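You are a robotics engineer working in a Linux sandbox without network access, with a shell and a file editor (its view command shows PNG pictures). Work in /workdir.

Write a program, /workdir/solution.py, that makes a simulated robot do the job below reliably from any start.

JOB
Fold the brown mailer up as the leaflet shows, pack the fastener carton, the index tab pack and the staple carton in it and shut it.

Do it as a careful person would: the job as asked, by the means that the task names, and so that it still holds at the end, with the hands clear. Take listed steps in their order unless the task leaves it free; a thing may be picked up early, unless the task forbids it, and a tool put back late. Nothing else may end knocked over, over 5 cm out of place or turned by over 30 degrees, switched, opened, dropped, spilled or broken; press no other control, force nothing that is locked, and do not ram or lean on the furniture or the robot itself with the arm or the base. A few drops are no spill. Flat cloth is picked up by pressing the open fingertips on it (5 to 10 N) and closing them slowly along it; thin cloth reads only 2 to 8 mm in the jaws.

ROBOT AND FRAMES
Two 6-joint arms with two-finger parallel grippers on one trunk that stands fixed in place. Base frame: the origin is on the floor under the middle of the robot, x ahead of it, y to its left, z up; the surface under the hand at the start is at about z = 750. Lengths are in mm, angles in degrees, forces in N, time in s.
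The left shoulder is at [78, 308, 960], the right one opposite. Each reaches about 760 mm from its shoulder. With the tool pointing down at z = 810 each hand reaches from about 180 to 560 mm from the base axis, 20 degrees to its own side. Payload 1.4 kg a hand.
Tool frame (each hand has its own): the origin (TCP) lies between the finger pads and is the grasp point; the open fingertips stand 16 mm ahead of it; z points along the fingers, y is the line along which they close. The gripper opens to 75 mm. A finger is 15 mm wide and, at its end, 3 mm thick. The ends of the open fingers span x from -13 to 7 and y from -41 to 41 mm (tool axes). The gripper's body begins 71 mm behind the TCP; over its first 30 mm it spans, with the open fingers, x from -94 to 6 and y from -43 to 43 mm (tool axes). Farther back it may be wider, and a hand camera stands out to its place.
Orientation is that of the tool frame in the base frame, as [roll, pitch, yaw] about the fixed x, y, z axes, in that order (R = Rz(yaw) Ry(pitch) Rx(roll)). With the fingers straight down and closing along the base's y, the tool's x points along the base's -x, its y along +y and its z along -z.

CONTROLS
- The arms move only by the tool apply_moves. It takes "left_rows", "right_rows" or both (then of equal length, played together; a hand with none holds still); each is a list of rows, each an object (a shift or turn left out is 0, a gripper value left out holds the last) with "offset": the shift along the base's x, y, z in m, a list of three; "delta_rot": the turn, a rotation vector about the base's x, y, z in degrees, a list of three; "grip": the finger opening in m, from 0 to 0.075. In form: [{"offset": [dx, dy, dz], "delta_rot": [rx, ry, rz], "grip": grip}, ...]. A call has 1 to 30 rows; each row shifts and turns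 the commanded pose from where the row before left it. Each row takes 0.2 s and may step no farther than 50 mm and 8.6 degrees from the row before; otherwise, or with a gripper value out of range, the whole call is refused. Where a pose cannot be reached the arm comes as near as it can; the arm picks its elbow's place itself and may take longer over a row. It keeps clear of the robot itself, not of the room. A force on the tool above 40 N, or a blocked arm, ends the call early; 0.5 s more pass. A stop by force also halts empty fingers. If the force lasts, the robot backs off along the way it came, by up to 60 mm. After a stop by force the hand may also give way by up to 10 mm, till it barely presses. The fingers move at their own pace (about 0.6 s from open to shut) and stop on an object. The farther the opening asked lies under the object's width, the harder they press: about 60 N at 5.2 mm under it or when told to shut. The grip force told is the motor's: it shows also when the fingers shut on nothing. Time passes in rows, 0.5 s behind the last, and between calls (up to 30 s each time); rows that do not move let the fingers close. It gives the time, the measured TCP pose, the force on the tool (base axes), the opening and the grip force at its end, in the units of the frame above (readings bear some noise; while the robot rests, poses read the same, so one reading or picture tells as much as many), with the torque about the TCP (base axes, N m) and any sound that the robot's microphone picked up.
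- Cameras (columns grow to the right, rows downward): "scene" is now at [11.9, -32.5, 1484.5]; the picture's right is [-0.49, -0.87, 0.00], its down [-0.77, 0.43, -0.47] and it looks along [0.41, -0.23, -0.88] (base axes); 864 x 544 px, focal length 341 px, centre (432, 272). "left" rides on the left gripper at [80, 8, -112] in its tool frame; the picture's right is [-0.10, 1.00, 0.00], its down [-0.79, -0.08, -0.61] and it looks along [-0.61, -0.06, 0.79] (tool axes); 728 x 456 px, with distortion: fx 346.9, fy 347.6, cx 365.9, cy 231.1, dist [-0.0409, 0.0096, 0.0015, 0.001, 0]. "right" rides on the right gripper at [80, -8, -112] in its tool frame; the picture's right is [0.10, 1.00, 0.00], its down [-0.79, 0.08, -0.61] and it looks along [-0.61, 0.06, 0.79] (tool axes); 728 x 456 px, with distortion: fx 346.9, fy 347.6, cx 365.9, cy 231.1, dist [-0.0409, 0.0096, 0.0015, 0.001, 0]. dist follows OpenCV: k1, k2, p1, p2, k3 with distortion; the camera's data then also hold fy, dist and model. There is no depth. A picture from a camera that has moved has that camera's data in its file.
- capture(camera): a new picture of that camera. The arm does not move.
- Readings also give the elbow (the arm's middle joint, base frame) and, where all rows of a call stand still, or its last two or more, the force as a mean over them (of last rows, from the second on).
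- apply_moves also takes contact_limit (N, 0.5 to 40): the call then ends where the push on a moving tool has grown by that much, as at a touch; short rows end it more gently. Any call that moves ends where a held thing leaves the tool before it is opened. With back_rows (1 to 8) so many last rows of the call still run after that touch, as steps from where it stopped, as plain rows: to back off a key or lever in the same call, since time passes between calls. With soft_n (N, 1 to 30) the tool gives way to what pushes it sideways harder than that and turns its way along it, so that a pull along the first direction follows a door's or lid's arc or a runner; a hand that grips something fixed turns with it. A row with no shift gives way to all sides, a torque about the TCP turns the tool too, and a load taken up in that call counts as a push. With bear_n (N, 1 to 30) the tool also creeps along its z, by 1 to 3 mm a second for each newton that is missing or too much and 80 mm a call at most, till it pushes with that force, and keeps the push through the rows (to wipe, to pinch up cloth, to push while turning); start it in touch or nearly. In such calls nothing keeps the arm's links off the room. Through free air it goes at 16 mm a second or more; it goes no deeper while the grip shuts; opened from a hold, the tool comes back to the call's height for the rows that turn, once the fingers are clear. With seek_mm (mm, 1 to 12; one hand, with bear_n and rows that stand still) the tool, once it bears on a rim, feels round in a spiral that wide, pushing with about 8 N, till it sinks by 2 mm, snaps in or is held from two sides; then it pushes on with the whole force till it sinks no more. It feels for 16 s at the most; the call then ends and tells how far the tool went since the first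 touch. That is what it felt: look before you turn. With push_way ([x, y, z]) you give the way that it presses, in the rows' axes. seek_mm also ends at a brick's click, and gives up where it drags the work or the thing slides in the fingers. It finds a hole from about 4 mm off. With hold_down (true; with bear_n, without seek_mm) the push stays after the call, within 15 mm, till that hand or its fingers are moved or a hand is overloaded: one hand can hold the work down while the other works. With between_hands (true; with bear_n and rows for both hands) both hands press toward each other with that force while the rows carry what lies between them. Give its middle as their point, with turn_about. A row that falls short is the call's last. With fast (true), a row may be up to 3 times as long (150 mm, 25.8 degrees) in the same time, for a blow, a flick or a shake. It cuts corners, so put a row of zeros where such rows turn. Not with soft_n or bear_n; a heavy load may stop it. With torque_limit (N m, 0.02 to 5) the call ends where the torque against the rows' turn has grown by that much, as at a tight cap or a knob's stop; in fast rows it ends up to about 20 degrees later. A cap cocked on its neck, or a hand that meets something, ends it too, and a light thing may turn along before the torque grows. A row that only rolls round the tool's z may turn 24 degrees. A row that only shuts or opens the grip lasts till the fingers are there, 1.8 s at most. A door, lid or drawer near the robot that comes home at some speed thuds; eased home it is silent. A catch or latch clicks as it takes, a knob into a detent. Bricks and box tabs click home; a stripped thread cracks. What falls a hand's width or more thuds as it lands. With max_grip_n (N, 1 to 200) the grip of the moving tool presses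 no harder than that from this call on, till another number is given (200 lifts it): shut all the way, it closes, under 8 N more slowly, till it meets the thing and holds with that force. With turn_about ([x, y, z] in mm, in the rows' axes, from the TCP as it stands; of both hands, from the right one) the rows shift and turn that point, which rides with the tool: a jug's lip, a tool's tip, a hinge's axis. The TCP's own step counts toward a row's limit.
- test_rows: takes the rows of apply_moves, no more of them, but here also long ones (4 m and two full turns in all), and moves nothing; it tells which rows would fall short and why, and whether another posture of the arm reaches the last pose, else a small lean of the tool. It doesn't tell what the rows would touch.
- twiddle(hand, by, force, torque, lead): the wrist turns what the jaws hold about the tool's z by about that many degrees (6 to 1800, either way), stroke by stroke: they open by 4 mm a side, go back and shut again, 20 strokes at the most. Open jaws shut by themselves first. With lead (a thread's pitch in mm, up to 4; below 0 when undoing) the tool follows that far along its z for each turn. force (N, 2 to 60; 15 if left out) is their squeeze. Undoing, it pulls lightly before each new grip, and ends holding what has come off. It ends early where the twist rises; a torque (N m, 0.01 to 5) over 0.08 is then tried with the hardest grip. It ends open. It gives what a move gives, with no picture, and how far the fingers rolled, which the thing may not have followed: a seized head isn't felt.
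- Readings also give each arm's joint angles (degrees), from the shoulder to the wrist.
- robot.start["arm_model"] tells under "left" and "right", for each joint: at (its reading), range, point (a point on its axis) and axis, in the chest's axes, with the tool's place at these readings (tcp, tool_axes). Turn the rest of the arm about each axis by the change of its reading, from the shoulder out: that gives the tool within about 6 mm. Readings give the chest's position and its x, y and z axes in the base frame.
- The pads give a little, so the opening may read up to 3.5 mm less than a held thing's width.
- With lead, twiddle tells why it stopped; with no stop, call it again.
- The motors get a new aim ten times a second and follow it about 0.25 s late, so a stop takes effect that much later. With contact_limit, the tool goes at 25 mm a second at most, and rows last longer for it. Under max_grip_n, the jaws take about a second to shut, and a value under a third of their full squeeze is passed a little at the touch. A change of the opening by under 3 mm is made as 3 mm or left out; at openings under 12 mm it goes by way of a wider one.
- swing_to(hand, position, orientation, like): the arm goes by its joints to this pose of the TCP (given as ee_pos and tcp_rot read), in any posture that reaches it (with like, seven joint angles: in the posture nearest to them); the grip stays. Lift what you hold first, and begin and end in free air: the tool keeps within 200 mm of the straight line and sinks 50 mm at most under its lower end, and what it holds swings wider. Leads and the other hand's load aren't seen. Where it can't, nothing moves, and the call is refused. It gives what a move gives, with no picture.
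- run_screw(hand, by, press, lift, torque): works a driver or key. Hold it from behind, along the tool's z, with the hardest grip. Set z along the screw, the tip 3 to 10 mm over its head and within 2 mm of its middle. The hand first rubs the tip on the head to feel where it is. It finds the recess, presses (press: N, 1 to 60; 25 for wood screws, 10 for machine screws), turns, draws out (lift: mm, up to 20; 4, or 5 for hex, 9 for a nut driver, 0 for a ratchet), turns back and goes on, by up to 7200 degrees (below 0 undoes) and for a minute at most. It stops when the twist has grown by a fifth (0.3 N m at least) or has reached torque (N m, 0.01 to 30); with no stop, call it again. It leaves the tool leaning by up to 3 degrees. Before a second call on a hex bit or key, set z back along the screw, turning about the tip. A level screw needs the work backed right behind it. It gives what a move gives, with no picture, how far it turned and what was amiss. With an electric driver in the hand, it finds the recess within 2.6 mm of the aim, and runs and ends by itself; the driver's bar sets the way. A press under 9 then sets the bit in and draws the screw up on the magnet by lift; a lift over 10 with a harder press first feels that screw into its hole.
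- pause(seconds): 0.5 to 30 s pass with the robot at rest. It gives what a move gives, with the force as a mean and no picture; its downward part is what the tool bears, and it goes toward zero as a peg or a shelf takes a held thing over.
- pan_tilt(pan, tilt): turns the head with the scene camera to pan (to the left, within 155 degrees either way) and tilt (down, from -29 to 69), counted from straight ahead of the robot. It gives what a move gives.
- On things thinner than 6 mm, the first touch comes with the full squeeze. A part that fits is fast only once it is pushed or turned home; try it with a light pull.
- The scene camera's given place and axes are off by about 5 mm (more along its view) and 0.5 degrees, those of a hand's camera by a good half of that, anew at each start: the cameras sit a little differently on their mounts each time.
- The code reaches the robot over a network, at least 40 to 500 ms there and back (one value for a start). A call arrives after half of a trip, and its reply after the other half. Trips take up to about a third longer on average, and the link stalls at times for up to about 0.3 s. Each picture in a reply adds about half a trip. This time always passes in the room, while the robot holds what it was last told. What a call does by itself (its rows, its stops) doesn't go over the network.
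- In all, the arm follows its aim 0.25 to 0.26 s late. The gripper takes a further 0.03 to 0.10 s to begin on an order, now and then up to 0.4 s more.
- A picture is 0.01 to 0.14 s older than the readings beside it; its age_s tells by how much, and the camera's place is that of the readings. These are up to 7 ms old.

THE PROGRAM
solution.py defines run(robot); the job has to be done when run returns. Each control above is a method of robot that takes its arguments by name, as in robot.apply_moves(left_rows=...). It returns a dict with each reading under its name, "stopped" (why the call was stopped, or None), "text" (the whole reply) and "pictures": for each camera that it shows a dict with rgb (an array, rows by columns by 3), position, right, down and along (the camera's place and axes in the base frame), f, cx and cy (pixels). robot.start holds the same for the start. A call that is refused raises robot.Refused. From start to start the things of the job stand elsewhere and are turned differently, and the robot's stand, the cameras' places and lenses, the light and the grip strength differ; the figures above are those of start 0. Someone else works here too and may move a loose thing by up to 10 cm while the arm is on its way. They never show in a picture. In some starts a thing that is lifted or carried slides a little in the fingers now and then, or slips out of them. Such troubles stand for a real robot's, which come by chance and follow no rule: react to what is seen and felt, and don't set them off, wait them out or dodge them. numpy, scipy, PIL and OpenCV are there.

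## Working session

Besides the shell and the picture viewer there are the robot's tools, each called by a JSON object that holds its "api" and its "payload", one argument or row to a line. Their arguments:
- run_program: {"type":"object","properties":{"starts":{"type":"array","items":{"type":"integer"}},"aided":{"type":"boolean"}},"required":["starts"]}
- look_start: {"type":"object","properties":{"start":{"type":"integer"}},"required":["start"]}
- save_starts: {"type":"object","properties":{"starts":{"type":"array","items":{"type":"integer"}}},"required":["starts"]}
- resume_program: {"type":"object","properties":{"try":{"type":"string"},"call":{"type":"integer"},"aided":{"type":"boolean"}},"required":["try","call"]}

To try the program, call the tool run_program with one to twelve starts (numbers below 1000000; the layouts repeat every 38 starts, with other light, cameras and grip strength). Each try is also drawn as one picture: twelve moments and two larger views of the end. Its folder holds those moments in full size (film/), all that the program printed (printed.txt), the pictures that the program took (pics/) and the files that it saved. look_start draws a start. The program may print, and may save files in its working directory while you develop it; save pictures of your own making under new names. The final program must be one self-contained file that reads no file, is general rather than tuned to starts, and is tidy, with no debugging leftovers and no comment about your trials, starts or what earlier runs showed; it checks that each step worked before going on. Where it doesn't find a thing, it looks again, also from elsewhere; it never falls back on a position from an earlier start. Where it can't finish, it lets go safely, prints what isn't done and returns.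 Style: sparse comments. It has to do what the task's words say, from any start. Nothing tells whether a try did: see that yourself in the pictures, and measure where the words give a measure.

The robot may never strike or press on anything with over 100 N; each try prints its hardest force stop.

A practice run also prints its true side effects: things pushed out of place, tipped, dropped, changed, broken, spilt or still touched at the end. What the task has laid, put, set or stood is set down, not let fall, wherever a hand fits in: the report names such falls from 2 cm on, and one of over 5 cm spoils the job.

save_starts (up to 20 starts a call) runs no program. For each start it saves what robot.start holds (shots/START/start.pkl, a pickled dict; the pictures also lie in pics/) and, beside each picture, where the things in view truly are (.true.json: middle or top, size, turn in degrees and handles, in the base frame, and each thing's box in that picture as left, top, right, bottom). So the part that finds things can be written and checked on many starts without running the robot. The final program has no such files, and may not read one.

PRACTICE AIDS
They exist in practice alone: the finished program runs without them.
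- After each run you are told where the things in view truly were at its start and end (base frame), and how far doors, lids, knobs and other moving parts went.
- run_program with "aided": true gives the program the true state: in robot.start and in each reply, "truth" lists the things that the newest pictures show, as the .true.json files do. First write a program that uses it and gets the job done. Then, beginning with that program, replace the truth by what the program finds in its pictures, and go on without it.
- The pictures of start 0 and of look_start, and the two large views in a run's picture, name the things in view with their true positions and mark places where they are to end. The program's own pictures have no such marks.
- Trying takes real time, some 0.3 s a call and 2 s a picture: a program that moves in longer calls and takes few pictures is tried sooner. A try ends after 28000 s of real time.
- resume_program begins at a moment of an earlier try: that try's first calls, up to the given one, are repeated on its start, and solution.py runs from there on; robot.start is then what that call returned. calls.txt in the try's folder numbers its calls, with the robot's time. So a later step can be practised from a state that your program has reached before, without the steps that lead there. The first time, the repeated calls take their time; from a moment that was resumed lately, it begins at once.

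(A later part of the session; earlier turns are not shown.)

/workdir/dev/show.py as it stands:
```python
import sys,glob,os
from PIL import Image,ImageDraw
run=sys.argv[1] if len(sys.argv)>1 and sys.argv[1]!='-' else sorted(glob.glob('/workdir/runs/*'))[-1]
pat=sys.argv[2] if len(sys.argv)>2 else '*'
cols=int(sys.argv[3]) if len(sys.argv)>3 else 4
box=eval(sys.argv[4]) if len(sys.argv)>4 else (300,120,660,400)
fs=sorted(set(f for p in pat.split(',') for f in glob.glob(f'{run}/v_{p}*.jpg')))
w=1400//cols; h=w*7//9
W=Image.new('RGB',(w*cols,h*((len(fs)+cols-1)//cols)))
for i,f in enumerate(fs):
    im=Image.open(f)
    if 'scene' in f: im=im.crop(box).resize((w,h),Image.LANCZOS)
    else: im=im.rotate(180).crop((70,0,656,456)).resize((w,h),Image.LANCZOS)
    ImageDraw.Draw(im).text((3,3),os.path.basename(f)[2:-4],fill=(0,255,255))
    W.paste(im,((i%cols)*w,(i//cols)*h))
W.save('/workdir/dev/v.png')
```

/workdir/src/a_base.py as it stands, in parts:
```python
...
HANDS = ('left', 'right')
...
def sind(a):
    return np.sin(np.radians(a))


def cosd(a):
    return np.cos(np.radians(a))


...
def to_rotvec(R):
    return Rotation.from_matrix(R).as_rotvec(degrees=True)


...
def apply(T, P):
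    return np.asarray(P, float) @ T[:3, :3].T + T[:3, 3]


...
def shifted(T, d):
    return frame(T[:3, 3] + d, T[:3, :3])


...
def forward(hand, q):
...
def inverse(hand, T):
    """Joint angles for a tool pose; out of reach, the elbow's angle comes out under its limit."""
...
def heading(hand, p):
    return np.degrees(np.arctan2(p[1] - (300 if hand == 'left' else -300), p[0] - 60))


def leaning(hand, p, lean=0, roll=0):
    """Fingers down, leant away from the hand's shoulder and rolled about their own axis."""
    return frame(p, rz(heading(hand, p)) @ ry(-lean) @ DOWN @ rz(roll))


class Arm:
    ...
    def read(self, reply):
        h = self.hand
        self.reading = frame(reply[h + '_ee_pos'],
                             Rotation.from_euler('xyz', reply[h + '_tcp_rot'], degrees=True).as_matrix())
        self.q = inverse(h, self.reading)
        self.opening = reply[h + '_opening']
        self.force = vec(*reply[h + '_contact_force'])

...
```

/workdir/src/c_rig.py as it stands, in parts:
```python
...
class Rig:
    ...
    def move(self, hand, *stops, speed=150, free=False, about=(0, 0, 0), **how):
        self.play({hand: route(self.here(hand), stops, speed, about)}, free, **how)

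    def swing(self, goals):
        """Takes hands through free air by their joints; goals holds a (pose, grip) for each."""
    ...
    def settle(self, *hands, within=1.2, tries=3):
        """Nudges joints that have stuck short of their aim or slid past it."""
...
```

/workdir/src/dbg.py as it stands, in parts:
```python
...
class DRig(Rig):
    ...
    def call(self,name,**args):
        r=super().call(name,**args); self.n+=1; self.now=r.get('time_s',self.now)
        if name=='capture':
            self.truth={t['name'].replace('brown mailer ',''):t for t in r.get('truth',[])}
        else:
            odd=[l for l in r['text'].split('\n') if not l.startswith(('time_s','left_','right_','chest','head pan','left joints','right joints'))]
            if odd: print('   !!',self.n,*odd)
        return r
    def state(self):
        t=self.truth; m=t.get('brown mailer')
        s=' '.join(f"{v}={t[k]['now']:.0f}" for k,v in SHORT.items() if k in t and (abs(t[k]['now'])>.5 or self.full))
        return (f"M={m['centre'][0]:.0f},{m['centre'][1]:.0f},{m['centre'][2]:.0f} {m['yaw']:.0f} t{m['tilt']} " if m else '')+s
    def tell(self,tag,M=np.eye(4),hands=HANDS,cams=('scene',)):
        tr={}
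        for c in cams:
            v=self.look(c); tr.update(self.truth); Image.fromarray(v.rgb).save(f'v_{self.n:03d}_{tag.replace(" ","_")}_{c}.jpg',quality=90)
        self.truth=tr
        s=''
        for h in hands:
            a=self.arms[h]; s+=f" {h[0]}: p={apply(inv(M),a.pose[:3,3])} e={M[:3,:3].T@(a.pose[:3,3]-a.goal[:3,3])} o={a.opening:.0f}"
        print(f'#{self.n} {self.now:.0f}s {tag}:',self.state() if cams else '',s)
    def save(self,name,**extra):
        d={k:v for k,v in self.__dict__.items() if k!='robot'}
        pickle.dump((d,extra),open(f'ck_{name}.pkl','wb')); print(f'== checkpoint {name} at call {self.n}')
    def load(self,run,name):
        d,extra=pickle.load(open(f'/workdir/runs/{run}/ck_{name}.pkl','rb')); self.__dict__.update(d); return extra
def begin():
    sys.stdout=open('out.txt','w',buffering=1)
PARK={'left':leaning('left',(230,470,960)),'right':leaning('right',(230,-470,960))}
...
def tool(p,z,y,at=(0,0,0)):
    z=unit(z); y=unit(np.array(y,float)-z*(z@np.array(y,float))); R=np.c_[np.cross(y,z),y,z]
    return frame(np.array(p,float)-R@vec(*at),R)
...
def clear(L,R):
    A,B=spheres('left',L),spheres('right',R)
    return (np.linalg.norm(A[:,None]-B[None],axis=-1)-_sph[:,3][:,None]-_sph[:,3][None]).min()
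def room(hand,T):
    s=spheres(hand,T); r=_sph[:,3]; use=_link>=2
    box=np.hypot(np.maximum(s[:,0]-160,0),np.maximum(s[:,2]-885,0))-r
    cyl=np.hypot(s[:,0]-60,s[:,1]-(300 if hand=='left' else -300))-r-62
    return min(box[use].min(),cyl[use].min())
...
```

```bash
cd /workdir; cat $(ls -d runs/* | tail -1)/out.txt | cut -c1-260; python3 dev/show.py
```

```text
#23 59s press: M=356,-57,751 -102 t0   r: p=[-4.4 -4.4 18.3] e=[-4.4 -4.4 10.3] o=75
#25 62s drag: M=399,-59,751 -99 t0   r: p=[ 2.9 -7.8 17.5] e=[ 2.9 -7.8  9.5] o=75
[-5.9 -3.4  3.9]
relook 0.92 [387.4 -65.9 750.1] -101.73810481483972 M=399,-59,752 -99 t0 
== checkpoint placed at call 28
[(28, 23), (30, 39), (42, 36), (48, 39), (79, 16)]
#37 83s edge: M=402,-61,751 -99 t0  
       [  72.  -123.6    0.7] [ 2.6 -2.6  3.5]
#39 84s a10: M=402,-61,751 -99 t0  
       [  69.6 -117.4    9.9] [-2.8  1.5 -1.3]
#41 85s a20: M=402,-61,751 -99 t0  
       [  68.6 -114.    20. ] [-3.1  1.4 -1.3]
#43 86s a30: M=402,-61,751 -99 t0  
       [  68.8 -110.    29.2] [-3.2  2.1 -1. ]
#45 88s a40: M=402,-61,751 -99 t0  
       [  69.4 -103.9   37.9] [-3.4  2.3 -0.7]
== checkpoint up at call 45
#47 89s a50: M=402,-61,751 -99 t0  
       [ 70.8 -92.1  37.3] [-0.1  0.1  2.2]
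#49 90s a60: M=402,-61,751 -99 t0  
       [ 70.3 -82.6  43.2] [ 0.6 -0.5 -2.6]
#51 92s a75: M=402,-61,751 -99 t0  
       [ 71.9 -71.4  47.4] [ 0.1 -0.4 -3.2]
#53 93s a90: M=402,-61,751 -99 t0  
       [ 69.4 -57.1  49.2] [ 1.8 -2.2  2.4]
== checkpoint ninety at call 53
#55 94s back75: M=402,-61,751 -99 t0  
       [ 69.8 -71.1  47.1] [-3.5  2.2 -1.8]
#57 95s back60: M=402,-61,751 -99 t0  
       [ 69.9 -82.9  43.2] [-0.7  0.9  1. ]
#59 96s back45: M=402,-61,751 -99 t0  
       [ 70.2 -93.4  34. ] [0.1 0.3 2.3]
#61 97s back30: M=402,-61,751 -99 t0  
       [  70.4 -101.    24. ] [-0.4 -0.5  1.9]
#63 98s back20: M=402,-61,751 -99 t0  
       [  70.6 -104.3   16.1] [-0.9  0.2  0.5]
#65 104s later: M=402,-61,751 -99 t0  
       [  70.6 -104.3   16.1] [-0.9  0.2  0.5]
== checkpoint back at call 65
```

```bash
cd /workdir; python3 dev/show.py - "037*,039*,041*" 3; cat runs/010_start13/out.txt | cut -c1-200 | tail -32
```

```text
tilt 15 8 [246.6  -1.7   0.6] [ 6.2 -3.8  7.8]
#33 76s a5: M=356,-57,751 -102 t0 ro=2 
       [237.2  -2.1   8.5] [ 1.8 -0.4 -3. ]
#35 77s a10: M=356,-57,751 -102 t0 rt=1 ri=1 
       [232.5   3.3  18.9] [ 0.6 -0.9 -1.3]
#37 79s free: M=356,-57,751 -102 t0 rt=1 ri=1 
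tilt 6 8 [237.   -1.9   0.5] [ 4.2 -1.8  2.1]
#40 84s a5: M=356,-57,751 -102 t0 ro=3 rt=1 ri=1 
       [236.8  -1.5   9.5] [ 1.  -0.6 -3.2]
#42 85s a10: M=356,-57,751 -102 t0 ro=5 rt=3 ri=2 
       [235.6  -1.2  18.5] [ 1.7 -0.7 -2.5]
#44 86s a16: M=356,-57,751 -102 t0 ro=8 rt=5 ri=4 
       [233.6  -1.   28.8] [ 1.3  0.2 -2.1]
#46 88s a24: M=356,-57,751 -102 t0 ro=11 rt=8 ri=7 
       [229.2  -0.8  42.9] [ 2.4 -0.  -2.6]
#48 89s a32: M=356,-57,751 -102 t0 ro=14 rt=10 ri=10 
       [223.7  -0.6  55.1] [ 3.2 -0.8 -2.2]
== checkpoint up at call 48
#50 90s free: M=357,-57,751 -102 t0 ro=1 rt=-1 ri=-1 
tilt 6 15 [236.5  -2.3   0.4] [ 5.1 -2.8  1.9]
#53 96s a5: M=357,-57,751 -102 t0 ro=2 rt=1 ri=1 
       [236.3  -1.9   9.6] [ 4.5 -0.1 -3.3]
#55 98s a10: M=357,-57,751 -102 t0 ro=4 rt=3 ri=2 
       [235.5  -1.8  18.1] [ 4.7  0.8 -2.8]
#57 99s a16: M=357,-57,751 -102 t0 ro=5 rt=5 ri=5 
       [233.6  -1.4  27.3] [ 4.8  1.3 -2. ]
#59 100s a24: M=357,-57,751 -102 t0 ro=8 rt=9 ri=8 
       [229.5  -1.3  40.5] [ 4.3  1.1 -2.8]
#61 101s a32: M=357,-57,751 -102 t0 ro=10 rt=12 ri=12 
       [223.8  -0.9  53.1] [ 4.1 -0.1 -1. ]
== checkpoint up at call 61
#63 103s free: M=357,-57,751 -102 t0 ro=1 
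```

View /workdir/dev/v.png

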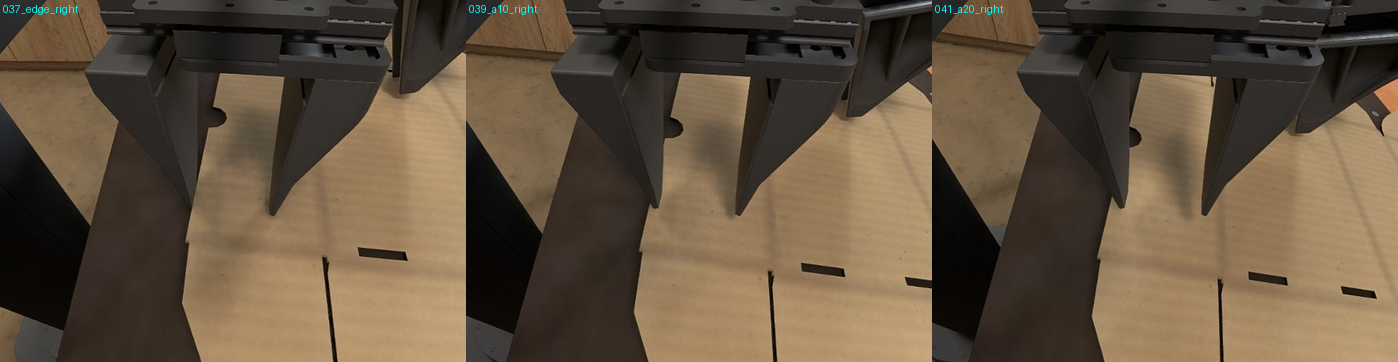

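```bash
cd /workdir; cat > solution.py <<'EOF'
import sys; sys.path.insert(0,'/workdir/src')
from dbg import *
def run(robot):
    begin(); rig=DRig(robot); M=rig.load('017_start13','placed')['M']
    U=30
    # finger A (inner) at v, z; tool tilted back by t
    def P(v,z,t,o): return M@tool((U,v,z),(0,sind(t),-cosd(t)),(0,-cosd(t),-sind(t)),(2,-o/2,16))
    def say(t):
        rig.tell(t,M,[],cams=('right',)); a=rig.arms['right']; T=inv(M)@a.pose
        print('      A',apply(T,(2,-a.opening/2,16)),'B',apply(T,(2,a.opening/2,16)),M[:3,:3].T@a.force,'o',a.opening,'tilt',np.degrees(np.arcsin(T[1,2])).round(1))
    rig.swing({'right':(P(-55,40,2,75),75)}); rig.move('right',(P(-55,10,2,75),75,60)); rig.settle('right'); say('above')
    rig.move('right',(P(-55,-12,2,75),75,20)); say('press')
    rig.move('right',(P(-55,-12,2,68),68,10),(P(-55,-12,2,68),62,10),(P(-55,-12,2,68),62,10),max_grip_n=12); say('pinch')
    for t in (-5,-10,-15,-20,-25,-30,-36,-42,-48):
        rig.move('right',(P(-55,-12,t,68),62,20),about=(2,-34,16)); say(f't{t}')
    rig.save('up',M=M)
    rig.move('right',(P(-55,-12,-48,68),75,20)); say('open')
EOF
```

```text
(no output)
```

{"api": "resume_program", "payload": {
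  "try": "017_start13",
  "call": 28,
  "aided": true
}}

```text
start 13: the program crashed; ended at 87 s after 26 calls; force stops 0; side effects: mailer is still touched; mailer front is still touched; picture: runs/018_start13/film.png
truly, at the start (base frame, mm): brown mailer middle [356.0, -57.0, 751.0], turned -102.0 degrees; fastener carton middle [348.0, 295.0, 766.0], turned -94.0 degrees; brown mailer inside top [360.0, -58.0, 753.0], turned -102.0 degrees; index tab pack middle [433.0, 294.0, 766.0], turned -90.0 degrees; staple carton middle [518.0, 294.0, 766.0], turned -87.0 degrees; brown mailer front wall middle [266.0, -38.0, 751.0], turned to 0.0 degrees (shut 90.0, open 0.0); goods board middle [433.0, 294.0, 754.0], turned -90.0 degrees; brown mailer right front ear middle [244.0, -152.0, 751.0], turned to -0.0 degrees (shut 90.0, open 0.0); brown mailer left front ear middle [291.0, 75.0, 751.0], turned to -0.0 degrees (shut 90.0, open 0.0); brown mailer right outer wall middle [330.0, -182.0, 751.0], turned to -0.0 degrees (shut 90.0, open 0.0); brown mailer left outer wall middle [382.0, 68.0, 751.0], turned to -0.0 degrees (shut 90.0, open 0.0); brown mailer back wall middle [446.0, -76.0, 751.0], turned to -0.0 degrees (shut 90.0, open 0.0); brown mailer right wall top middle [323.0, -219.0, 751.0], turned to 0.0 degrees (shut 90.0, open 0.0); brown mailer left wall top middle [389.0, 106.0, 751.0], turned to 0.0 degrees (shut 90.0, open 0.0); brown mailer left inner wall middle [397.0, 142.0, 751.0], turned to 0.0 degrees (shut 90.0, open 0.0); brown mailer right back ear middle [421.0, -188.0, 751.0], turned to 0.0 degrees (shut 90.0, open 0.0)
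truly, at the end (base frame, mm): brown mailer middle [435.0, -42.0, 752.0], turned -100.0 degrees; fastener carton middle [348.0, 295.0, 766.0], turned -94.0 degrees; brown mailer inside top [439.0, -42.0, 753.0], turned -100.0 degrees; index tab pack middle [433.0, 294.0, 766.0], turned -90.0 degrees; staple carton middle [518.0, 294.0, 766.0], turned -87.0 degrees; brown mailer front wall middle [345.0, -25.0, 752.0], turned to 0.0 degrees (shut 90.0, open 0.0); brown mailer right front ear middle [325.0, -139.0, 752.0], turned to 0.1 degrees (shut 90.0, open 0.0); brown mailer right outer wall middle [412.0, -168.0, 752.0], turned to 0.0 degrees (shut 90.0, open 0.0); brown mailer left front ear middle [366.0, 88.0, 752.0], turned to 0.0 degrees (shut 90.0, open 0.0); brown mailer right wall top middle [405.0, -205.0, 752.0], turned to -0.0 degrees (shut 90.0, open 0.0); brown mailer back wall middle [526.0, -58.0, 752.0], turned to -0.0 degrees (shut 90.0, open 0.0); brown mailer left outer wall middle [458.0, 84.0, 752.0], turned to 0.0 degrees (shut 90.0, open 0.0); brown mailer right back ear middle [503.0, -172.0, 752.0], turned to 0.0 degrees (shut 90.0, open 0.0); brown mailer right inner wall middle [398.0, -242.0, 752.0], turned to -0.0 degrees (shut 90.0, open 0.0); brown mailer left wall top middle [465.0, 121.0, 752.0], turned to 0.1 degrees (shut 90.0, open 0.0); brown mailer left back ear middle [545.0, 56.0, 752.0], turned to 0.0 degrees (shut 90.0, open 0.0)
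truly, parts that move: brown mailer front wall turns from 90 (shut) to 0 (open) degrees: 0 at the start, 0 to 1 on the way, 0 at the end; brown mailer right front ear turns from 90 (shut) to 0 (open) degrees: -0 at the start, -0 to 0.1 on the way, 0.1 at the end; brown mailer left front ear turns from 90 (shut) to 0 (open) degrees: -0 at the start, -0 to -0 on the way, 0 at the end; brown mailer right outer wall turns from 90 (shut) to 0 (open) degrees: -0 at the start, -0 to -0 on the way, 0 at the end; brown mailer left outer wall turns from 90 (shut) to 0 (open) degrees: -0 at the start, -0 to -0 on the way, 0 at the end; brown mailer back wall turns from 90 (shut) to 0 (open) degrees: -0 at the start, -0 to -0 on the way, -0 at the end; brown mailer right wall top turns from 90 (shut) to 0 (open) degrees: 0 at the start, 0 to 0 on the way, -0 at the end; brown mailer left wall top turns from 90 (shut) to 0 (open) degrees: 0 at the start, 0 to 0.1 on the way, 0.1 at the end
Traceback (most recent call last):
  File "solution.py", line 15, in run
    rig.move('right',(P(-55,-12,t,68),62,20),about=(2,-34,16)); say(f't{t}')
    ~~~~~~~~^^^^^^^^^^^^^^^^^^^^^^^^^^^^^^^^^^^^^^^^^^^^^^^^^^
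  File "/workdir/src/c_rig.py", line 86, in move
    self.play({hand: route(self.here(hand), stops, speed, about)}, free, **how)
    ~~~~~~~~~^^^^^^^^^^^^^^^^^^^^^^^^^^^^^^^^^^^^^^^^^^^^^^^^^^^^^^^^^^^^^^^^^^
  File "/workdir/src/c_rig.py", line 50, in play
    self.send(plans, **how)
    ~~~~~~~~~^^^^^^^^^^^^^^
  File "/workdir/src/c_rig.py", line 79, in send
    raise Trouble('stopped: ' + reply['text'])
a_base.Trouble: stopped: time_s: 87.2
left_ee_pos: [233.1, 471.5, 969.4]
left_tcp_rot: [179.5, 1.3, -130.4]
left_contact_force: [-0.1, 0.4, 0.0]
left_ft_torque: [0.01, -0.01, 0.01]
left_opening: 75.1
left_grip_force: 0.0
left_joint angles: [-45.1, 2.3, 0.0, 104.5, 72.0, 90.6, 4.5]
left_elbow: [81.0, 322.0, 1224.1]
right_ee_pos: [354.1, -39.9, 779.0]
right_tcp_rot: [143.2, 9.0, -104.0]
right_contact_force: [-0.4, -1.0, 5.0]
right_ft_torque: [0.14, -0.4, 0.01]
right_opening: 60.6
right_grip_force: 0.1
right_joint angles: [33.1, 66.1, 0.0, 56.3, 79.4, 58.4, -52.1]
right_elbow: [278.9, -157.1, 1067.0]
right joints allow a turn about the tool's z of: [180.0, -60.0]
chest position: [-0.1, -0.1, 960.1]
chest axes: [[1.0, 0.0, 0.0001], [0.0, 1.0, 0.0], [-0.0001, 0.0, 1.0]]
head pan, tilt: [17.9, 62.8]
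stops so far: 1
stopped in row 3 (right hand): the arm was blocked (hand on something outside); the commanded pose is now the measured one
```

```bash
cd /workdir; cat $(ls -d runs/* | tail -1)/out.txt | cut -c1-260; python3 dev/show.py
```

```text
#33 72s above: M=399,-59,752 -99 t0  
      A [ 29.5 -54.8  10.7] B [  29.4 -129.9    7.9] [-3.   1.9 -1.2] o 75.1 tilt 2.1
#35 74s press: M=399,-59,752 -99 t0  
      A [ 29.8 -55.1   1.9] B [  29.7 -130.2   -0.9] [-0.9  0.8 12.4] o 75.1 tilt 2.2
#37 76s pinch: M=402,-59,752 -99 t0 F=1 
      A [ 28.8 -61.9   1.7] B [  28.9 -124.2    0.1] [ 2.9 -4.4  9.7] o 62.3 tilt 1.5
#39 77s t-5: M=408,-60,751 -100 t0  
      A [ 27.4 -58.    1.5] B [  27.  -118.7    5.9] [ 2.8 -3.4  8.4] o 60.9 tilt -4.2
#41 78s t-10: M=408,-60,751 -100 t0  
      A [ 27.3 -57.9   1.7] B [  26.9 -118.    11.7] [ 3.4 -3.   7.4] o 60.9 tilt -9.4
#43 80s t-15: M=408,-60,752 -100 t0  
      A [ 28.  -58.4   1.5] B [  27.5 -117.4   16.6] [ 1.4 -3.3  8.4] o 60.9 tilt -14.4
#45 81s t-20: M=408,-60,752 -100 t0  
      A [ 28.6 -58.7   1.8] B [  27.9 -116.1   22.2] [ 2.5 -3.7  5.3] o 60.9 tilt -19.6
#47 82s t-25: M=408,-60,752 -100 t0  
      A [ 28.6 -58.7   2.2] B [  27.6 -114.    27.7] [ 2.6 -3.7  5.7] o 60.9 tilt -24.8
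#49 83s t-30: M=408,-60,752 -100 t0  
      A [ 28.7 -58.7   2.3] B [  27.8 -111.8   32.7] [ 2.8 -2.8  5.1] o 61.2 tilt -29.8
#51 84s t-36: M=408,-60,752 -100 t0  
      A [ 28.7 -58.7   2.4] B [  27.9 -107.9   38.3] [ 2.3 -3.3  5.4] o 60.9 tilt -36.0
#53 85s t-42: M=408,-60,752 -100 t0  
      A [ 28.7 -58.7   2.9] B [  28.1 -104.2   43.8] [ 3.7 -3.5  4. ] o 61.2 tilt -41.9
   !! 54 stops so far: 1 stopped in row 3 (right hand): the arm was blocked (hand on something outside); the commanded pose is now the measured one
```

```bash
cd /workdir; python3 - <<'EOF'
s=open('src/dbg.py').read()
s=s.replace("""        if name=='capture':
            self.truth={t['name'].replace('brown mailer ',''):t for t in r.get('truth',[])}
        else:
""","""        self.truth={t['name'].replace('brown mailer ',''):t for t in r.get('truth',[])}
        if name!='capture':
""")
s=s.replace("""        self.truth=tr
""","""        if cams: self.truth=tr
""").replace("self.state() if cams else ''","self.state()").replace("{t[k]['now']:.0f}","{t[k]['now']:.1f}").replace("abs(t[k]['now'])>.5","abs(t[k]['now'])>.25")
open('src/dbg.py','w').write(s)
EOF
cat > solution.py <<'EOF'
import sys; sys.path.insert(0,'/workdir/src')
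from dbg import *
def run(robot):
    begin(); rig=DRig(robot); M=rig.load('017_start13','placed')['M']
    o=75; U=50
    def P(v,z,tilt,pitch=15): return M@tool((U,v,z),(-sind(pitch),sind(tilt),-cosd(tilt)),(0,-cosd(tilt),-sind(tilt)),(2,o/2,16))
    T=leaning('left',apply(M,(-40,-10,50)),42,-45)
    print(clear(shifted(T,(0,0,-40)),P(-120,0,6)),room('right',P(-130,0,6)))
    rig.swing({'left':(T,30),'right':(leaning('right',(280,-250,880)),o)}); rig.move('left',(shifted(T,(0,0,-25)),30,60),(shifted(T,(0,0,-60)),30,20))
    print(rig.arms['left'].force)
    tip=lambda: apply(inv(M)@rig.arms['right'].pose,(2,o/2,16))
    def say(t,cams=()): rig.tell(t,M,[],cams=cams); print('      ',tip(),M[:3,:3].T@rig.arms['right'].force)
    rig.swing({'right':(P(-135,40,6),o)}); say('look',('right',))
    rig.save('held',M=M)
    for tilt,pre,pitch in ((6,20,0),(12,20,0),(6,20,15)):
        print('----',tilt,pre,pitch)
        rig.move('right',(P(-132,10,tilt,pitch),o,60)); rig.settle('right')
        rig.move('right',(P(-131,-2,tilt,pitch),o,15)); say('down')
        rig.move('right',(P(-126+pre,-2,tilt,pitch),o,15)); say('edge')
        for z in (0,2,4,6,9,12,18,25):
            rig.move('right',(P(-126+pre+z*z/138,z,tilt,pitch),o,15)); say(f'z{z}')
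        say('end',('right',))
        rig.move('right',(P(-135,30,tilt,pitch),o,40)); say('free')
EOF
```

```text
(no output)
```

{"api": "resume_program", "payload": {
  "try": "017_start13",
  "call": 28,
  "aided": true
}}

```text
start 13: the program crashed; ended at 78 s after 5 calls; force stops 0; side effects: mailer is still touched; picture: runs/019_start13/film.png
truly, at the start (base frame, mm): brown mailer middle [356.0, -57.0, 751.0], turned -102.0 degrees; fastener carton middle [348.0, 295.0, 766.0], turned -94.0 degrees; brown mailer inside top [360.0, -58.0, 753.0], turned -102.0 degrees; index tab pack middle [433.0, 294.0, 766.0], turned -90.0 degrees; staple carton middle [518.0, 294.0, 766.0], turned -87.0 degrees; brown mailer front wall middle [266.0, -38.0, 751.0], turned to 0.0 degrees (shut 90.0, open 0.0); goods board middle [433.0, 294.0, 754.0], turned -90.0 degrees; brown mailer right front ear middle [244.0, -152.0, 751.0], turned to -0.0 degrees (shut 90.0, open 0.0); brown mailer left front ear middle [291.0, 75.0, 751.0], turned to -0.0 degrees (shut 90.0, open 0.0); brown mailer right outer wall middle [330.0, -182.0, 751.0], turned to -0.0 degrees (shut 90.0, open 0.0); brown mailer left outer wall middle [382.0, 68.0, 751.0], turned to -0.0 degrees (shut 90.0, open 0.0); brown mailer back wall middle [446.0, -76.0, 751.0], turned to -0.0 degrees (shut 90.0, open 0.0); brown mailer right wall top middle [323.0, -219.0, 751.0], turned to 0.0 degrees (shut 90.0, open 0.0); brown mailer left wall top middle [389.0, 106.0, 751.0], turned to 0.0 degrees (shut 90.0, open 0.0); brown mailer left inner wall middle [397.0, 142.0, 751.0], turned to 0.0 degrees (shut 90.0, open 0.0); brown mailer right back ear middle [421.0, -188.0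, 751.0], turned to 0.0 degrees (shut 90.0, open 0.0)
truly, at the end (base frame, mm): brown mailer middle [420.0, -84.0, 751.0], turned -99.0 degrees; fastener carton middle [348.0, 295.0, 766.0], turned -94.0 degrees; brown mailer inside top [424.0, -84.0, 753.0], turned -99.0 degrees; index tab pack middle [433.0, 294.0, 766.0], turned -90.0 degrees; staple carton middle [518.0, 294.0, 766.0], turned -87.0 degrees; brown mailer front wall middle [330.0, -68.0, 752.0], turned to 0.0 degrees (shut 90.0, open 0.0); brown mailer left outer wall middle [442.0, 43.0, 752.0], turned to 0.0 degrees (shut 90.0, open 0.0); brown mailer right front ear middle [312.0, -183.0, 752.0], turned to 0.0 degrees (shut 90.0, open 0.0); brown mailer left front ear middle [350.0, 45.0, 752.0], turned to 0.0 degrees (shut 90.0, open 0.0); brown mailer back wall middle [511.0, -99.0, 752.0], turned to 0.0 degrees (shut 90.0, open 0.0); brown mailer left wall top middle [448.0, 80.0, 752.0], turned to 0.0 degrees (shut 90.0, open 0.0); brown mailer left back ear middle [529.0, 16.0, 752.0], turned to 0.0 degrees (shut 90.0, open 0.0); brown mailer left inner wall middle [454.0, 117.0, 752.0], turned to 0.0 degrees (shut 90.0, open 0.0); brown mailer right outer wall middle [399.0, -210.0, 752.0], turned to 0.0 degrees (shut 90.0, open 0.0); brown mailer right wall top middle [393.0, -247.0, 752.0], turned to 0.0 degrees (shut 90.0, open 0.0); brown mailer lid middle [600.0, -114.0, 752.0], turned to -0.0 degrees (shut 90.0, open 0.0)
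truly, parts that move: brown mailer front wall turns from 90 (shut) to 0 (open) degrees: 0 at the start, 0 to 0 on the way, 0 at the end; brown mailer right front ear turns from 90 (shut) to 0 (open) degrees: -0 at the start, -0 to -0 on the way, 0 at the end; brown mailer left front ear turns from 90 (shut) to 0 (open) degrees: -0 at the start, -0 to -0 on the way, 0 at the end; brown mailer right outer wall turns from 90 (shut) to 0 (open) degrees: -0 at the start, -0 to -0 on the way, 0 at the end; brown mailer left outer wall turns from 90 (shut) to 0 (open) degrees: -0 at the start, -0 to -0 on the way, 0 at the end; brown mailer back wall turns from 90 (shut) to 0 (open) degrees: -0 at the start, -0 to -0 on the way, 0 at the end; brown mailer right wall top turns from 90 (shut) to 0 (open) degrees: 0 at the start, 0 to 0 on the way, 0 at the end; brown mailer left wall top turns from 90 (shut) to 0 (open) degrees: 0 at the start, 0 to 0 on the way, 0 at the end
Traceback (most recent call last):
  File "solution.py", line 17, in run
    rig.move('right',(P(-132,10,tilt,pitch),o,60)); rig.settle('right')
    ~~~~~~~~^^^^^^^^^^^^^^^^^^^^^^^^^^^^^^^^^^^^^^
  File "/workdir/src/c_rig.py", line 86, in move
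    self.play({hand: route(self.here(hand), stops, speed, about)}, free, **how)
    ~~~~~~~~~^^^^^^^^^^^^^^^^^^^^^^^^^^^^^^^^^^^^^^^^^^^^^^^^^^^^^^^^^^^^^^^^^^
  File "/workdir/src/c_rig.py", line 50, in play
    self.send(plans, **how)
    ~~~~~~~~~^^^^^^^^^^^^^^
  File "/workdir/src/c_rig.py", line 79, in send
    raise Trouble('stopped: ' + reply['text'])
a_base.Trouble: stopped: time_s: 78.4
left_ee_pos: [410.9, -39.4, 775.2]
left_tcp_rot: [-138.1, 28.7, -164.6]
left_contact_force: [-3.9, 4.4, 10.3]
left_ft_torque: [0.18, -0.03, 0.05]
left_opening: 29.9
left_grip_force: 0.0
left_joint angles: [38.3, 39.6, 0.0, 120.5, -29.1, 83.8, 45.3]
left_elbow: [207.9, 183.2, 1164.0]
right_ee_pos: [290.7, -64.6, 791.0]
right_tcp_rot: [-170.5, 8.1, -98.0]
right_contact_force: [-3.2, -2.0, 2.5]
right_ft_torque: [0.19, -0.2, 0.14]
right_opening: 74.8
right_grip_force: 0.2
right_joint angles: [51.5, 24.3, 0.0, 121.4, 22.5, 94.1, -30.3]
right_elbow: [139.9, -199.0, 1200.9]
right hand out of reach, approached as far as the arm can: row 3 (row 3: the arm would meet the other arm; short by 6.0 mm and 3.0 degrees)
right joints allow a turn about the tool's z of: [150.0, -90.0]
chest position: [-0.2, -0.0, 960.1]
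chest axes: [[1.0, 0.0, 0.0002], [0.0, 1.0, -0.0001], [-0.0002, 0.0001, 1.0]]
head pan, tilt: [17.9, 62.8]
```

```bash
cd /workdir; cat $(ls -d runs/* | tail -1)/out.txt | cut -c1-260 | sed -z 's/\n      / /g'; python3 dev/show.py
```

```text
1.5838609388882894 49.41559237932012
[-5.6  5.5 11.9]
#32 77s look: M=420,-83,751 -99 t0    [  52.4 -136.5   38. ] [-0.4 -0.1  2.8]
== checkpoint held at call 32
---- 6 20 0
   !! 33 right hand out of reach, approached as far as the arm can: row 3 (row 3: the arm would meet the other arm; short by 6.0 mm and 3.0 degrees)
```

```bash
cd /workdir; ls runs/019_start13; head -c 600 runs/019_start13/calls.txt; cat > solution.py <<'EOF'
import sys; sys.path.insert(0,'/workdir/src')
from dbg import *
class L(DRig):
    log=[]
    def take(self,r):
        super().take(r)
        for h,a in self.arms.items(): self.log.append((h,a.command,a.reading,a.q,a.way.copy(),a.force,vec(*r[h+'_ft_torque']),r[h+'_joint angles']))
def run(robot):
    begin(); rig=L(robot); M=rig.load('017_start13','placed')['M']
    rng=np.random.default_rng(0)
    for h,p in (('right',(330,-400)),('right',(480,-380)),('left',(290,130))):
      for lean,roll,side in ((0,0,0),(20,40,0),(20,-40,15),(10,70,-15)):
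        T=leaning(h,(*p,800),lean,roll); T[:3,:3]=rz(heading(h,p))@rx(side)@rz(-heading(h,p))@T[:3,:3]
        if room(h,T)<15: continue
        rig.swing({h:(T,0)}); rig.move(h,(shifted(T,(0,0,-30)),0,60))
        for d in (38,44,50,56,44): rig.move(h,(shifted(T,(0,0,-d)),0,30))
        rig.move(h,(T,0,80))
      rig.swing({h:(PARK[h],0)})
    pickle.dump(rig.log,open('/workdir/dev/stiff.pkl','wb'))
EOF
```

```text
calls.txt
ck_held.pkl
film
film.png
out.txt
pics
printed.txt
solution.py
v_032_look_right.jpg
1 5.0 s apply_moves
2 5.0 s capture
3 10.4 s apply_moves
4 10.5 s capture
5 14.0 s apply_moves
6 14.1 s capture
7 19.7 s apply_moves
8 19.8 s capture
9 23.5 s apply_moves
10 23.6 s capture
11 29.0 s apply_moves
12 33.5 s apply_moves
13 33.6 s capture
14 37.4 s apply_moves
15 37.5 s capture
16 43.2 s apply_moves
17 43.2 s capture
18 47.0 s apply_moves
19 47.1 s capture
20 52.2 s apply_moves
21 56.8 s apply_moves
22 59.0 s apply_moves
23 59.0 s capture
24 62.5 s apply_moves
25 62.5 s capture
26 63.9 s apply_moves
27 66.1 s apply_moves
28 66.2 s capture
29 70.8 s apply_moves
30 73.8 s apply_moves
```

{"api": "resume_program", "payload": {
  "try": "017_start13",
  "call": 28,
  "aided": true
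}}

```text
start 13: the program ran to its end; ended at 196 s after 91 calls; force stops 0; side effects: none; picture: runs/020_start13/film.png
truly, at the start (base frame, mm): brown mailer middle [356.0, -57.0, 751.0], turned -102.0 degrees; fastener carton middle [348.0, 295.0, 766.0], turned -94.0 degrees; brown mailer inside top [360.0, -58.0, 753.0], turned -102.0 degrees; index tab pack middle [433.0, 294.0, 766.0], turned -90.0 degrees; staple carton middle [518.0, 294.0, 766.0], turned -87.0 degrees; brown mailer front wall middle [266.0, -38.0, 751.0], turned to 0.0 degrees (shut 90.0, open 0.0); goods board middle [433.0, 294.0, 754.0], turned -90.0 degrees; brown mailer right front ear middle [244.0, -152.0, 751.0], turned to -0.0 degrees (shut 90.0, open 0.0); brown mailer left front ear middle [291.0, 75.0, 751.0], turned to -0.0 degrees (shut 90.0, open 0.0); brown mailer right outer wall middle [330.0, -182.0, 751.0], turned to -0.0 degrees (shut 90.0, open 0.0); brown mailer left outer wall middle [382.0, 68.0, 751.0], turned to -0.0 degrees (shut 90.0, open 0.0); brown mailer back wall middle [446.0, -76.0, 751.0], turned to -0.0 degrees (shut 90.0, open 0.0); brown mailer right wall top middle [323.0, -219.0, 751.0], turned to 0.0 degrees (shut 90.0, open 0.0); brown mailer left wall top middle [389.0, 106.0, 751.0], turned to 0.0 degrees (shut 90.0, open 0.0); brown mailer left inner wall middle [397.0, 142.0, 751.0], turned to 0.0 degrees (shut 90.0, open 0.0); brown mailer right back ear middle [421.0, -188.0, 751.0], turned to 0.0 degrees (shut 90.0, open 0.0)
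truly, at the end (base frame, mm): brown mailer middle [399.0, -59.0, 752.0], turned -99.0 degrees; fastener carton middle [348.0, 295.0, 766.0], turned -94.0 degrees; brown mailer inside top [403.0, -60.0, 753.0], turned -99.0 degrees; index tab pack middle [433.0, 294.0, 766.0], turned -90.0 degrees; staple carton middle [518.0, 294.0, 766.0], turned -87.0 degrees; brown mailer right inner wall middle [366.0, -260.0, 752.0], turned to 0.0 degrees (shut 90.0, open 0.0); brown mailer right wall top middle [372.0, -223.0, 752.0], turned to 0.0 degrees (shut 90.0, open 0.0); cleaning drawer middle [363.0, -500.0, 637.0], slid to 0.0 (shut 0.0, open 270.0); goods board middle [433.0, 294.0, 754.0], turned -90.0 degrees; brown mailer right outer wall middle [378.0, -186.0, 752.0], turned to 0.0 degrees (shut 90.0, open 0.0); brown mailer right front ear middle [291.0, -159.0, 752.0], turned to 0.0 degrees (shut 90.0, open 0.0); stationery drawer middle [364.0, 300.0, 637.0], slid to 0.0 (shut 0.0, open 270.0); brown mailer right back ear middle [470.0, -188.0, 752.0], turned to 0.0 degrees (shut 90.0, open 0.0); dusting cloth middle [633.0, -568.0, 833.0], its own corners [[761.0, -552.0, 825.0], [750.0, -537.0, 830.0], [752.0, -534.0, 836.0], [751.0, -560.0, 841.0]], 27% lying open; brown mailer left inner wall middle [432.0, 141.0, 752.0], turned to 0.0 degrees (shut 90.0, open 0.0)
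truly, parts that move: brown mailer front wall turns from 90 (shut) to 0 (open) degrees: 0 at the start, 0 to 0 on the way, 0 at the end; brown mailer right front ear turns from 90 (shut) to 0 (open) degrees: -0 at the start, -0 to -0 on the way, 0 at the end; brown mailer left front ear turns from 90 (shut) to 0 (open) degrees: -0 at the start, -0 to -0 on the way, 0 at the end; brown mailer right outer wall turns from 90 (shut) to 0 (open) degrees: -0 at the start, -0 to -0 on the way, 0 at the end; brown mailer left outer wall turns from 90 (shut) to 0 (open) degrees: -0 at the start, -0 to -0 on the way, 0 at the end; brown mailer back wall turns from 90 (shut) to 0 (open) degrees: -0 at the start, -0 to -0 on the way, -0 at the end; brown mailer right wall top turns from 90 (shut) to 0 (open) degrees: 0 at the start, 0 to 0 on the way, 0 at the end; brown mailer left wall top turns from 90 (shut) to 0 (open) degrees: 0 at the start, 0 to 0 on the way, 0 at the end
```

```bash
cd /workdir; cat $(ls -d runs/* | tail -1)/out.txt | cut -c1-260; cat >> src/a_base.py <<'EOF'
EOF
cat > dev/stiff.py <<'EOF'
import sys; sys.path.insert(0,'/workdir/src')
from dbg import *
np.set_printoptions(precision=2)
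D=pickle.load(open('/workdir/dev/stiff.pkl','rb'))
def jac(h,q):
    T=forward(h,q); J=[]
    for e in np.eye(6)*.01:
        B=forward(h,q+e); J.append(np.r_[(B[:3,3]-T[:3,3])/1000/np.radians(.01),to_rotvec(B[:3,:3]@T[:3,:3].T)/.01])
    return np.array(J).T
for hand in HANDS:
    X=[];Y=[];Q=[]
    for h,C,R,q,way,F,T,ja in D:
        if h!=hand: continue
        X.append(inverse(h,C)-q); Y.append(jac(h,q).T@np.r_[F,T]); Q.append(q)
    X=np.array(X);Y=np.array(Y); print(hand,len(X))
    for i in range(6):
        A=np.c_[np.radians(X[:,i]),np.ones(len(X))]; c=np.linalg.lstsq(A,Y[:,i],rcond=None)[0]
        print(i+1,c,'res',(Y[:,i]-A@c).std().round(3),'range',X[:,i].min().round(1),X[:,i].max().round(1))
EOF
python3 dev/stiff.py
```

```text
left 91
1 [-17.57   0.05] res 0.21 range -0.3 0.6
2 [-47.27  -0.73] res 0.475 range -1.7 5.6
3 [-50.97   0.17] res 0.261 range -0.8 1.5
4 [-10.74  -0.1 ] res 0.251 range -7.6 1.7
5 [3.18 0.03] res 0.1 range -1.0 1.1
6 [-5.69  0.03] res 0.054 range -0.9 1.1
right 91
1 [-36.13  -0.09] res 0.278 range -0.5 0.6
2 [-51.85  -0.76] res 0.813 range -2.4 5.6
3 [-51.89  -0.13] res 0.461 range -1.5 1.8
4 [-5.92 -0.15] res 0.436 range -7.3 2.3
5 [1.16 0.02] res 0.122 range -1.3 1.2
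6 [-4.16  0.01] res 0.056 range -1.1 1.3
```

```bash
cd /workdir; cat >> dev/stiff.py <<'EOF'
k=0
for h,C,R,q,way,F,T,ja in D:
    if h=='right' and k<44:
        k+=1; print(R[:3,3].round(1),inverse(h,C)-q,jac(h,q).T@np.r_[F,T],F)
EOF
python3 dev/stiff.py | tail -44
```

```text
[ 354.5 -402.7  799. ] [-0.3   0.82  1.22 -0.91  0.64  1.  ] [ 0.06 -0.53 -0.53 -0.12 -0.03 -0.05] [ 0.7 -0.2  1.5]
[ 349.9 -401.3  770.2] [-0.24  1.05  0.93 -1.65  0.57  1.02] [ 0.25 -0.19 -0.03  0.12 -0.17 -0.01] [0.1 0.7 1. ]
[ 351.7 -401.7  765.8] [-0.27  1.64  1.11 -2.02  0.56  0.9 ] [-0.19 -2.21 -1.61 -0.05  0.11 -0.11] [ 1.2 -1.3  7.2]
[ 351.6 -402.   765.1] [-0.21  2.51  1.29 -3.07  0.57  0.95] [ 0.14 -3.09 -1.85  0.21 -0.06 -0.04] [ 0.9  0.  10.8]
[ 351.5 -401.7  764.2] [-0.26  3.4   1.38 -4.05  0.56  0.91] [-0.2  -3.88 -1.71  0.71  0.13 -0.15] [-1.2 -0.6 14.7]
[ 351.3 -401.8  763.8] [-0.23  4.39  1.46 -5.12  0.57  0.94] [-0.   -4.65 -1.98  0.92  0.05 -0.09] [-1.3  0.2 17.8]
[ 352.2 -401.8  767.2] [-0.27 -0.07 -0.96 -0.49  0.55  0.8 ] [ 0.33  0.05  0.93  0.72 -0.18  0.03] [-2.4  1.9  1.7]
[ 356.5 -402.9  802.2] [-0.32 -1.61 -1.05  2.13  0.55  0.74] [ 0.13  0.83  0.59 -0.04 -0.11 -0.01] [-0.2  0.4 -2.9]
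[ 350.5 -401.6  808.8] [-0.43 -1.52  1.02 -1.51 -0.83  1.04] [ 0.08  0.09 -0.71 -0.48  0.06  0.03] [ 2.8 -0.7 -1.6]
[ 348.9 -401.3  776.6] [-0.37  0.98  0.89 -1.62 -0.97  0.69] [ 0.17 -0.9  -0.97 -0.36 -0.08  0.02] [1.2 0.1 2.7]
[ 349.1 -401.6  774.7] [-0.08  2.32  1.16 -3.17 -0.5   0.72] [-0.45 -3.04 -1.36 -0.05 -0.08 -0.02] [-3.4 -0.5 13.2]
[ 349.4 -400.8  773.5] [-0.01  3.4   1.39 -4.55 -0.1   0.61] [-0.62 -4.51 -1.66  0.15 -0.22 -0.03] [-6.  -0.3 20.4]
[ 349.2 -400.5  772.5] [ 0.16  4.62  1.45 -5.83  0.29  0.61] [-1.06 -6.29 -2.35  0.16 -0.21 -0.1 ] [-8.5 -1.2 28.3]
[ 347.7 -400.1  769.3] [ 0.47  5.33  1.66 -7.32  0.79  0.73] [-1.26 -6.85 -1.93  0.54 -0.3  -0.07] [-11.   -0.9  32.2]
[ 350.  -400.4  775.5] [ 0.35  0.86 -0.76 -2.05  0.78  0.52] [-0.49 -2.06 -0.04  0.51 -0.03 -0.1 ] [-5.4  0.  10.8]
[ 356.1 -403.2  811.8] [ 0.38 -1.54 -1.01  2.26  0.87  0.58] [-0.12  0.83  0.62  0.11  0.15 -0.07] [ 0.1 -0.5 -3.2]
[ 354.1 -398.9  810.2] [ 0.18 -1.57 -0.16  1.05 -1.29 -1.06] [-0.18  0.4  -0.17 -0.27  0.13 -0.03] [ 1.6 -1.  -2.4]
[ 351.1 -397.1  777.1] [ 0.22  0.97  0.96 -1.77 -1.   -0.8 ] [-0.03 -0.19  0.16  0.2  -0.    0.07] [-0.9  0.3  1.6]
[ 352.3 -397.8  775.5] [ 0.28  2.38  1.18 -2.99 -0.98 -0.8 ] [-0.74 -2.75 -1.3  -0.09  0.23  0.01] [-3.2 -1.4 11.8]
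[ 352.1 -397.7  774.5] [ 0.27  3.6   1.33 -4.36 -0.98 -0.8 ] [-0.92 -4.33 -1.07  0.47  0.19  0.11] [-7.8 -0.5 20.7]
[ 352.4 -397.9  773.8] [ 0.29  4.83  1.59 -5.86 -0.98 -0.79] [-0.85 -6.04 -1.75  0.48  0.07  0.14] [-9.5  0.2 28.3]
[ 350.5 -397.1  770. ] [ 0.26  5.57  1.63 -7.16 -1.01 -0.81] [-0.68 -7.1  -2.11  0.46 -0.03  0.14] [-10.3   1.   33. ]
[ 352.8 -397.6  776.5] [ 0.24  1.2  -0.81 -1.95 -0.93 -0.86] [-0.22 -1.46  0.72  0.82  0.01  0.16] [-6.   1.4  9.2]
[ 359.  -399.6  812.9] [ 0.19 -1.32 -0.8   1.91 -0.88 -0.76] [-0.15  0.9   0.89  0.28  0.16  0.02] [-0.5 -0.2 -3. ]
[ 353.7 -397.4  806. ] [ 0.59  0.86 -1.09  1.47  1.22  1.1 ] [-0.33  0.28  1.2   0.72  0.15 -0.14] [-3.6  0.   0.6]
[ 350.  -396.5  775.3] [ 0.49  0.91  1.01 -2.09  0.95  1.04] [-0.29 -0.54 -0.49 -0.09  0.16 -0.03] [ 0.1 -1.1  2. ]
[ 352.5 -397.1  773.4] [ 0.43  2.01  1.41 -3.09  0.89  0.96] [-0.16 -2.43 -1.24  0.04  0.09 -0.08] [-1.6 -0.2 10. ]
[ 352.5 -397.1  772.4] [ 0.37  3.08  1.59 -4.31  0.79  0.92] [-0.24 -3.85 -1.59  0.29  0.18 -0.19] [-3.7  0.1 16.5]
[ 352.4 -397.2  771.4] [ 0.39  4.18  1.74 -5.56  0.79  0.95] [ 0.02 -5.32 -1.98  0.52  0.05 -0.15] [-5.3  1.8 23.2]
[ 351.5 -397.   769.4] [ 0.43  5.13  1.83 -6.79  0.85  1.01] [-0.17 -6.57 -2.01  0.91  0.13 -0.27] [-8.   1.9 29.6]
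[ 353.  -397.   774.5] [ 0.33  0.7  -0.48 -1.94  0.8   0.99] [-0.59 -1.2   0.13  0.49  0.32 -0.14] [-3.7 -0.9  6.3]
[ 355.8 -397.8  809.5] [ 0.34 -1.35 -0.91  1.35  0.83  0.79] [-0.15  0.42  0.31  0.01  0.11 -0.05] [-0.1 -0.6 -1.7]
[ 247.8 -478.2  960. ] [-0.5  -1.52 -1.32  1.33 -0.89 -1.  ] [ 0.29  0.57  0.52 -0.16 -0.18  0.07] [ 0.9  0.8 -2.7]
[ 507.5 -365.3  806.6] [ 0.13  1.19 -0.57 -1.78 -0.69 -0.88] [ 0.22  0.6   1.87  1.68 -0.07  0.07] [-6.3  1.5  1.1]
[ 506.1 -365.4  776. ] [ 0.07  1.48  1.17 -1.72 -0.62 -0.76] [-0.1  -0.3   0.03  0.23  0.05  0.01] [-0.6 -0.1  1.1]
[ 507.7 -365.9  768.2] [ 0.1   1.46  1.29 -1.51 -0.61 -0.72] [ 0.25 -0.61 -0.35  0.01 -0.09  0.12] [0.4 0.7 1.4]
[ 508.4 -365.8  765.5] [ 0.08  1.87  1.31 -1.75 -0.61 -0.75] [-0.57 -2.53 -1.34  0.09  0.18  0.01] [ 0.5 -1.2  5.9]
[ 508.5 -366.1  765. ] [ 0.12  2.44  1.56 -2.57 -0.61 -0.71] [ 0.09 -3.52 -2.   -0.03 -0.02  0.06] [1.4 0.1 7.9]
[ 508.2 -366.2  764.3] [ 0.13  3.12  1.56 -3.24 -0.61 -0.69] [-0.19 -4.54 -2.49  0.03  0.08 -0.01] [ 1.3 -0.6 10.3]
[ 507.4 -366.2  768.6] [ 0.18 -0.46 -0.92  0.84 -0.5  -0.65] [0.   0.98 1.3  0.76 0.05 0.04] [-3.4  0.6 -0.9]
[ 504.3 -365.5  798.8] [ 0.14 -2.43 -0.6   1.3  -0.52 -0.59] [-0.13  0.99  0.44 -0.15  0.07  0.04] [ 0.1 -0.2 -2.5]
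[ 501.1 -373.2  805.9] [-0.33 -2.35  1.27 -1.63 -0.61  1.27] [-0.07 -0.34 -1.61 -1.07  0.12  0.09] [ 5.1 -1.  -0.9]
[ 501.2 -373.5  780.1] [-0.24  1.12  1.12 -1.92 -0.54  0.96] [ 0.09 -1.02 -0.67 -0.17 -0.04 -0.01] [0.2 0.1 2.4]
[ 503.2 -374.1  774.8] [-0.24  1.42  1.19 -1.8  -0.61  0.88] [-0.13 -1.09 -0.47  0.01  0.02 -0.02] [-0.7 -0.2  3. ]
```

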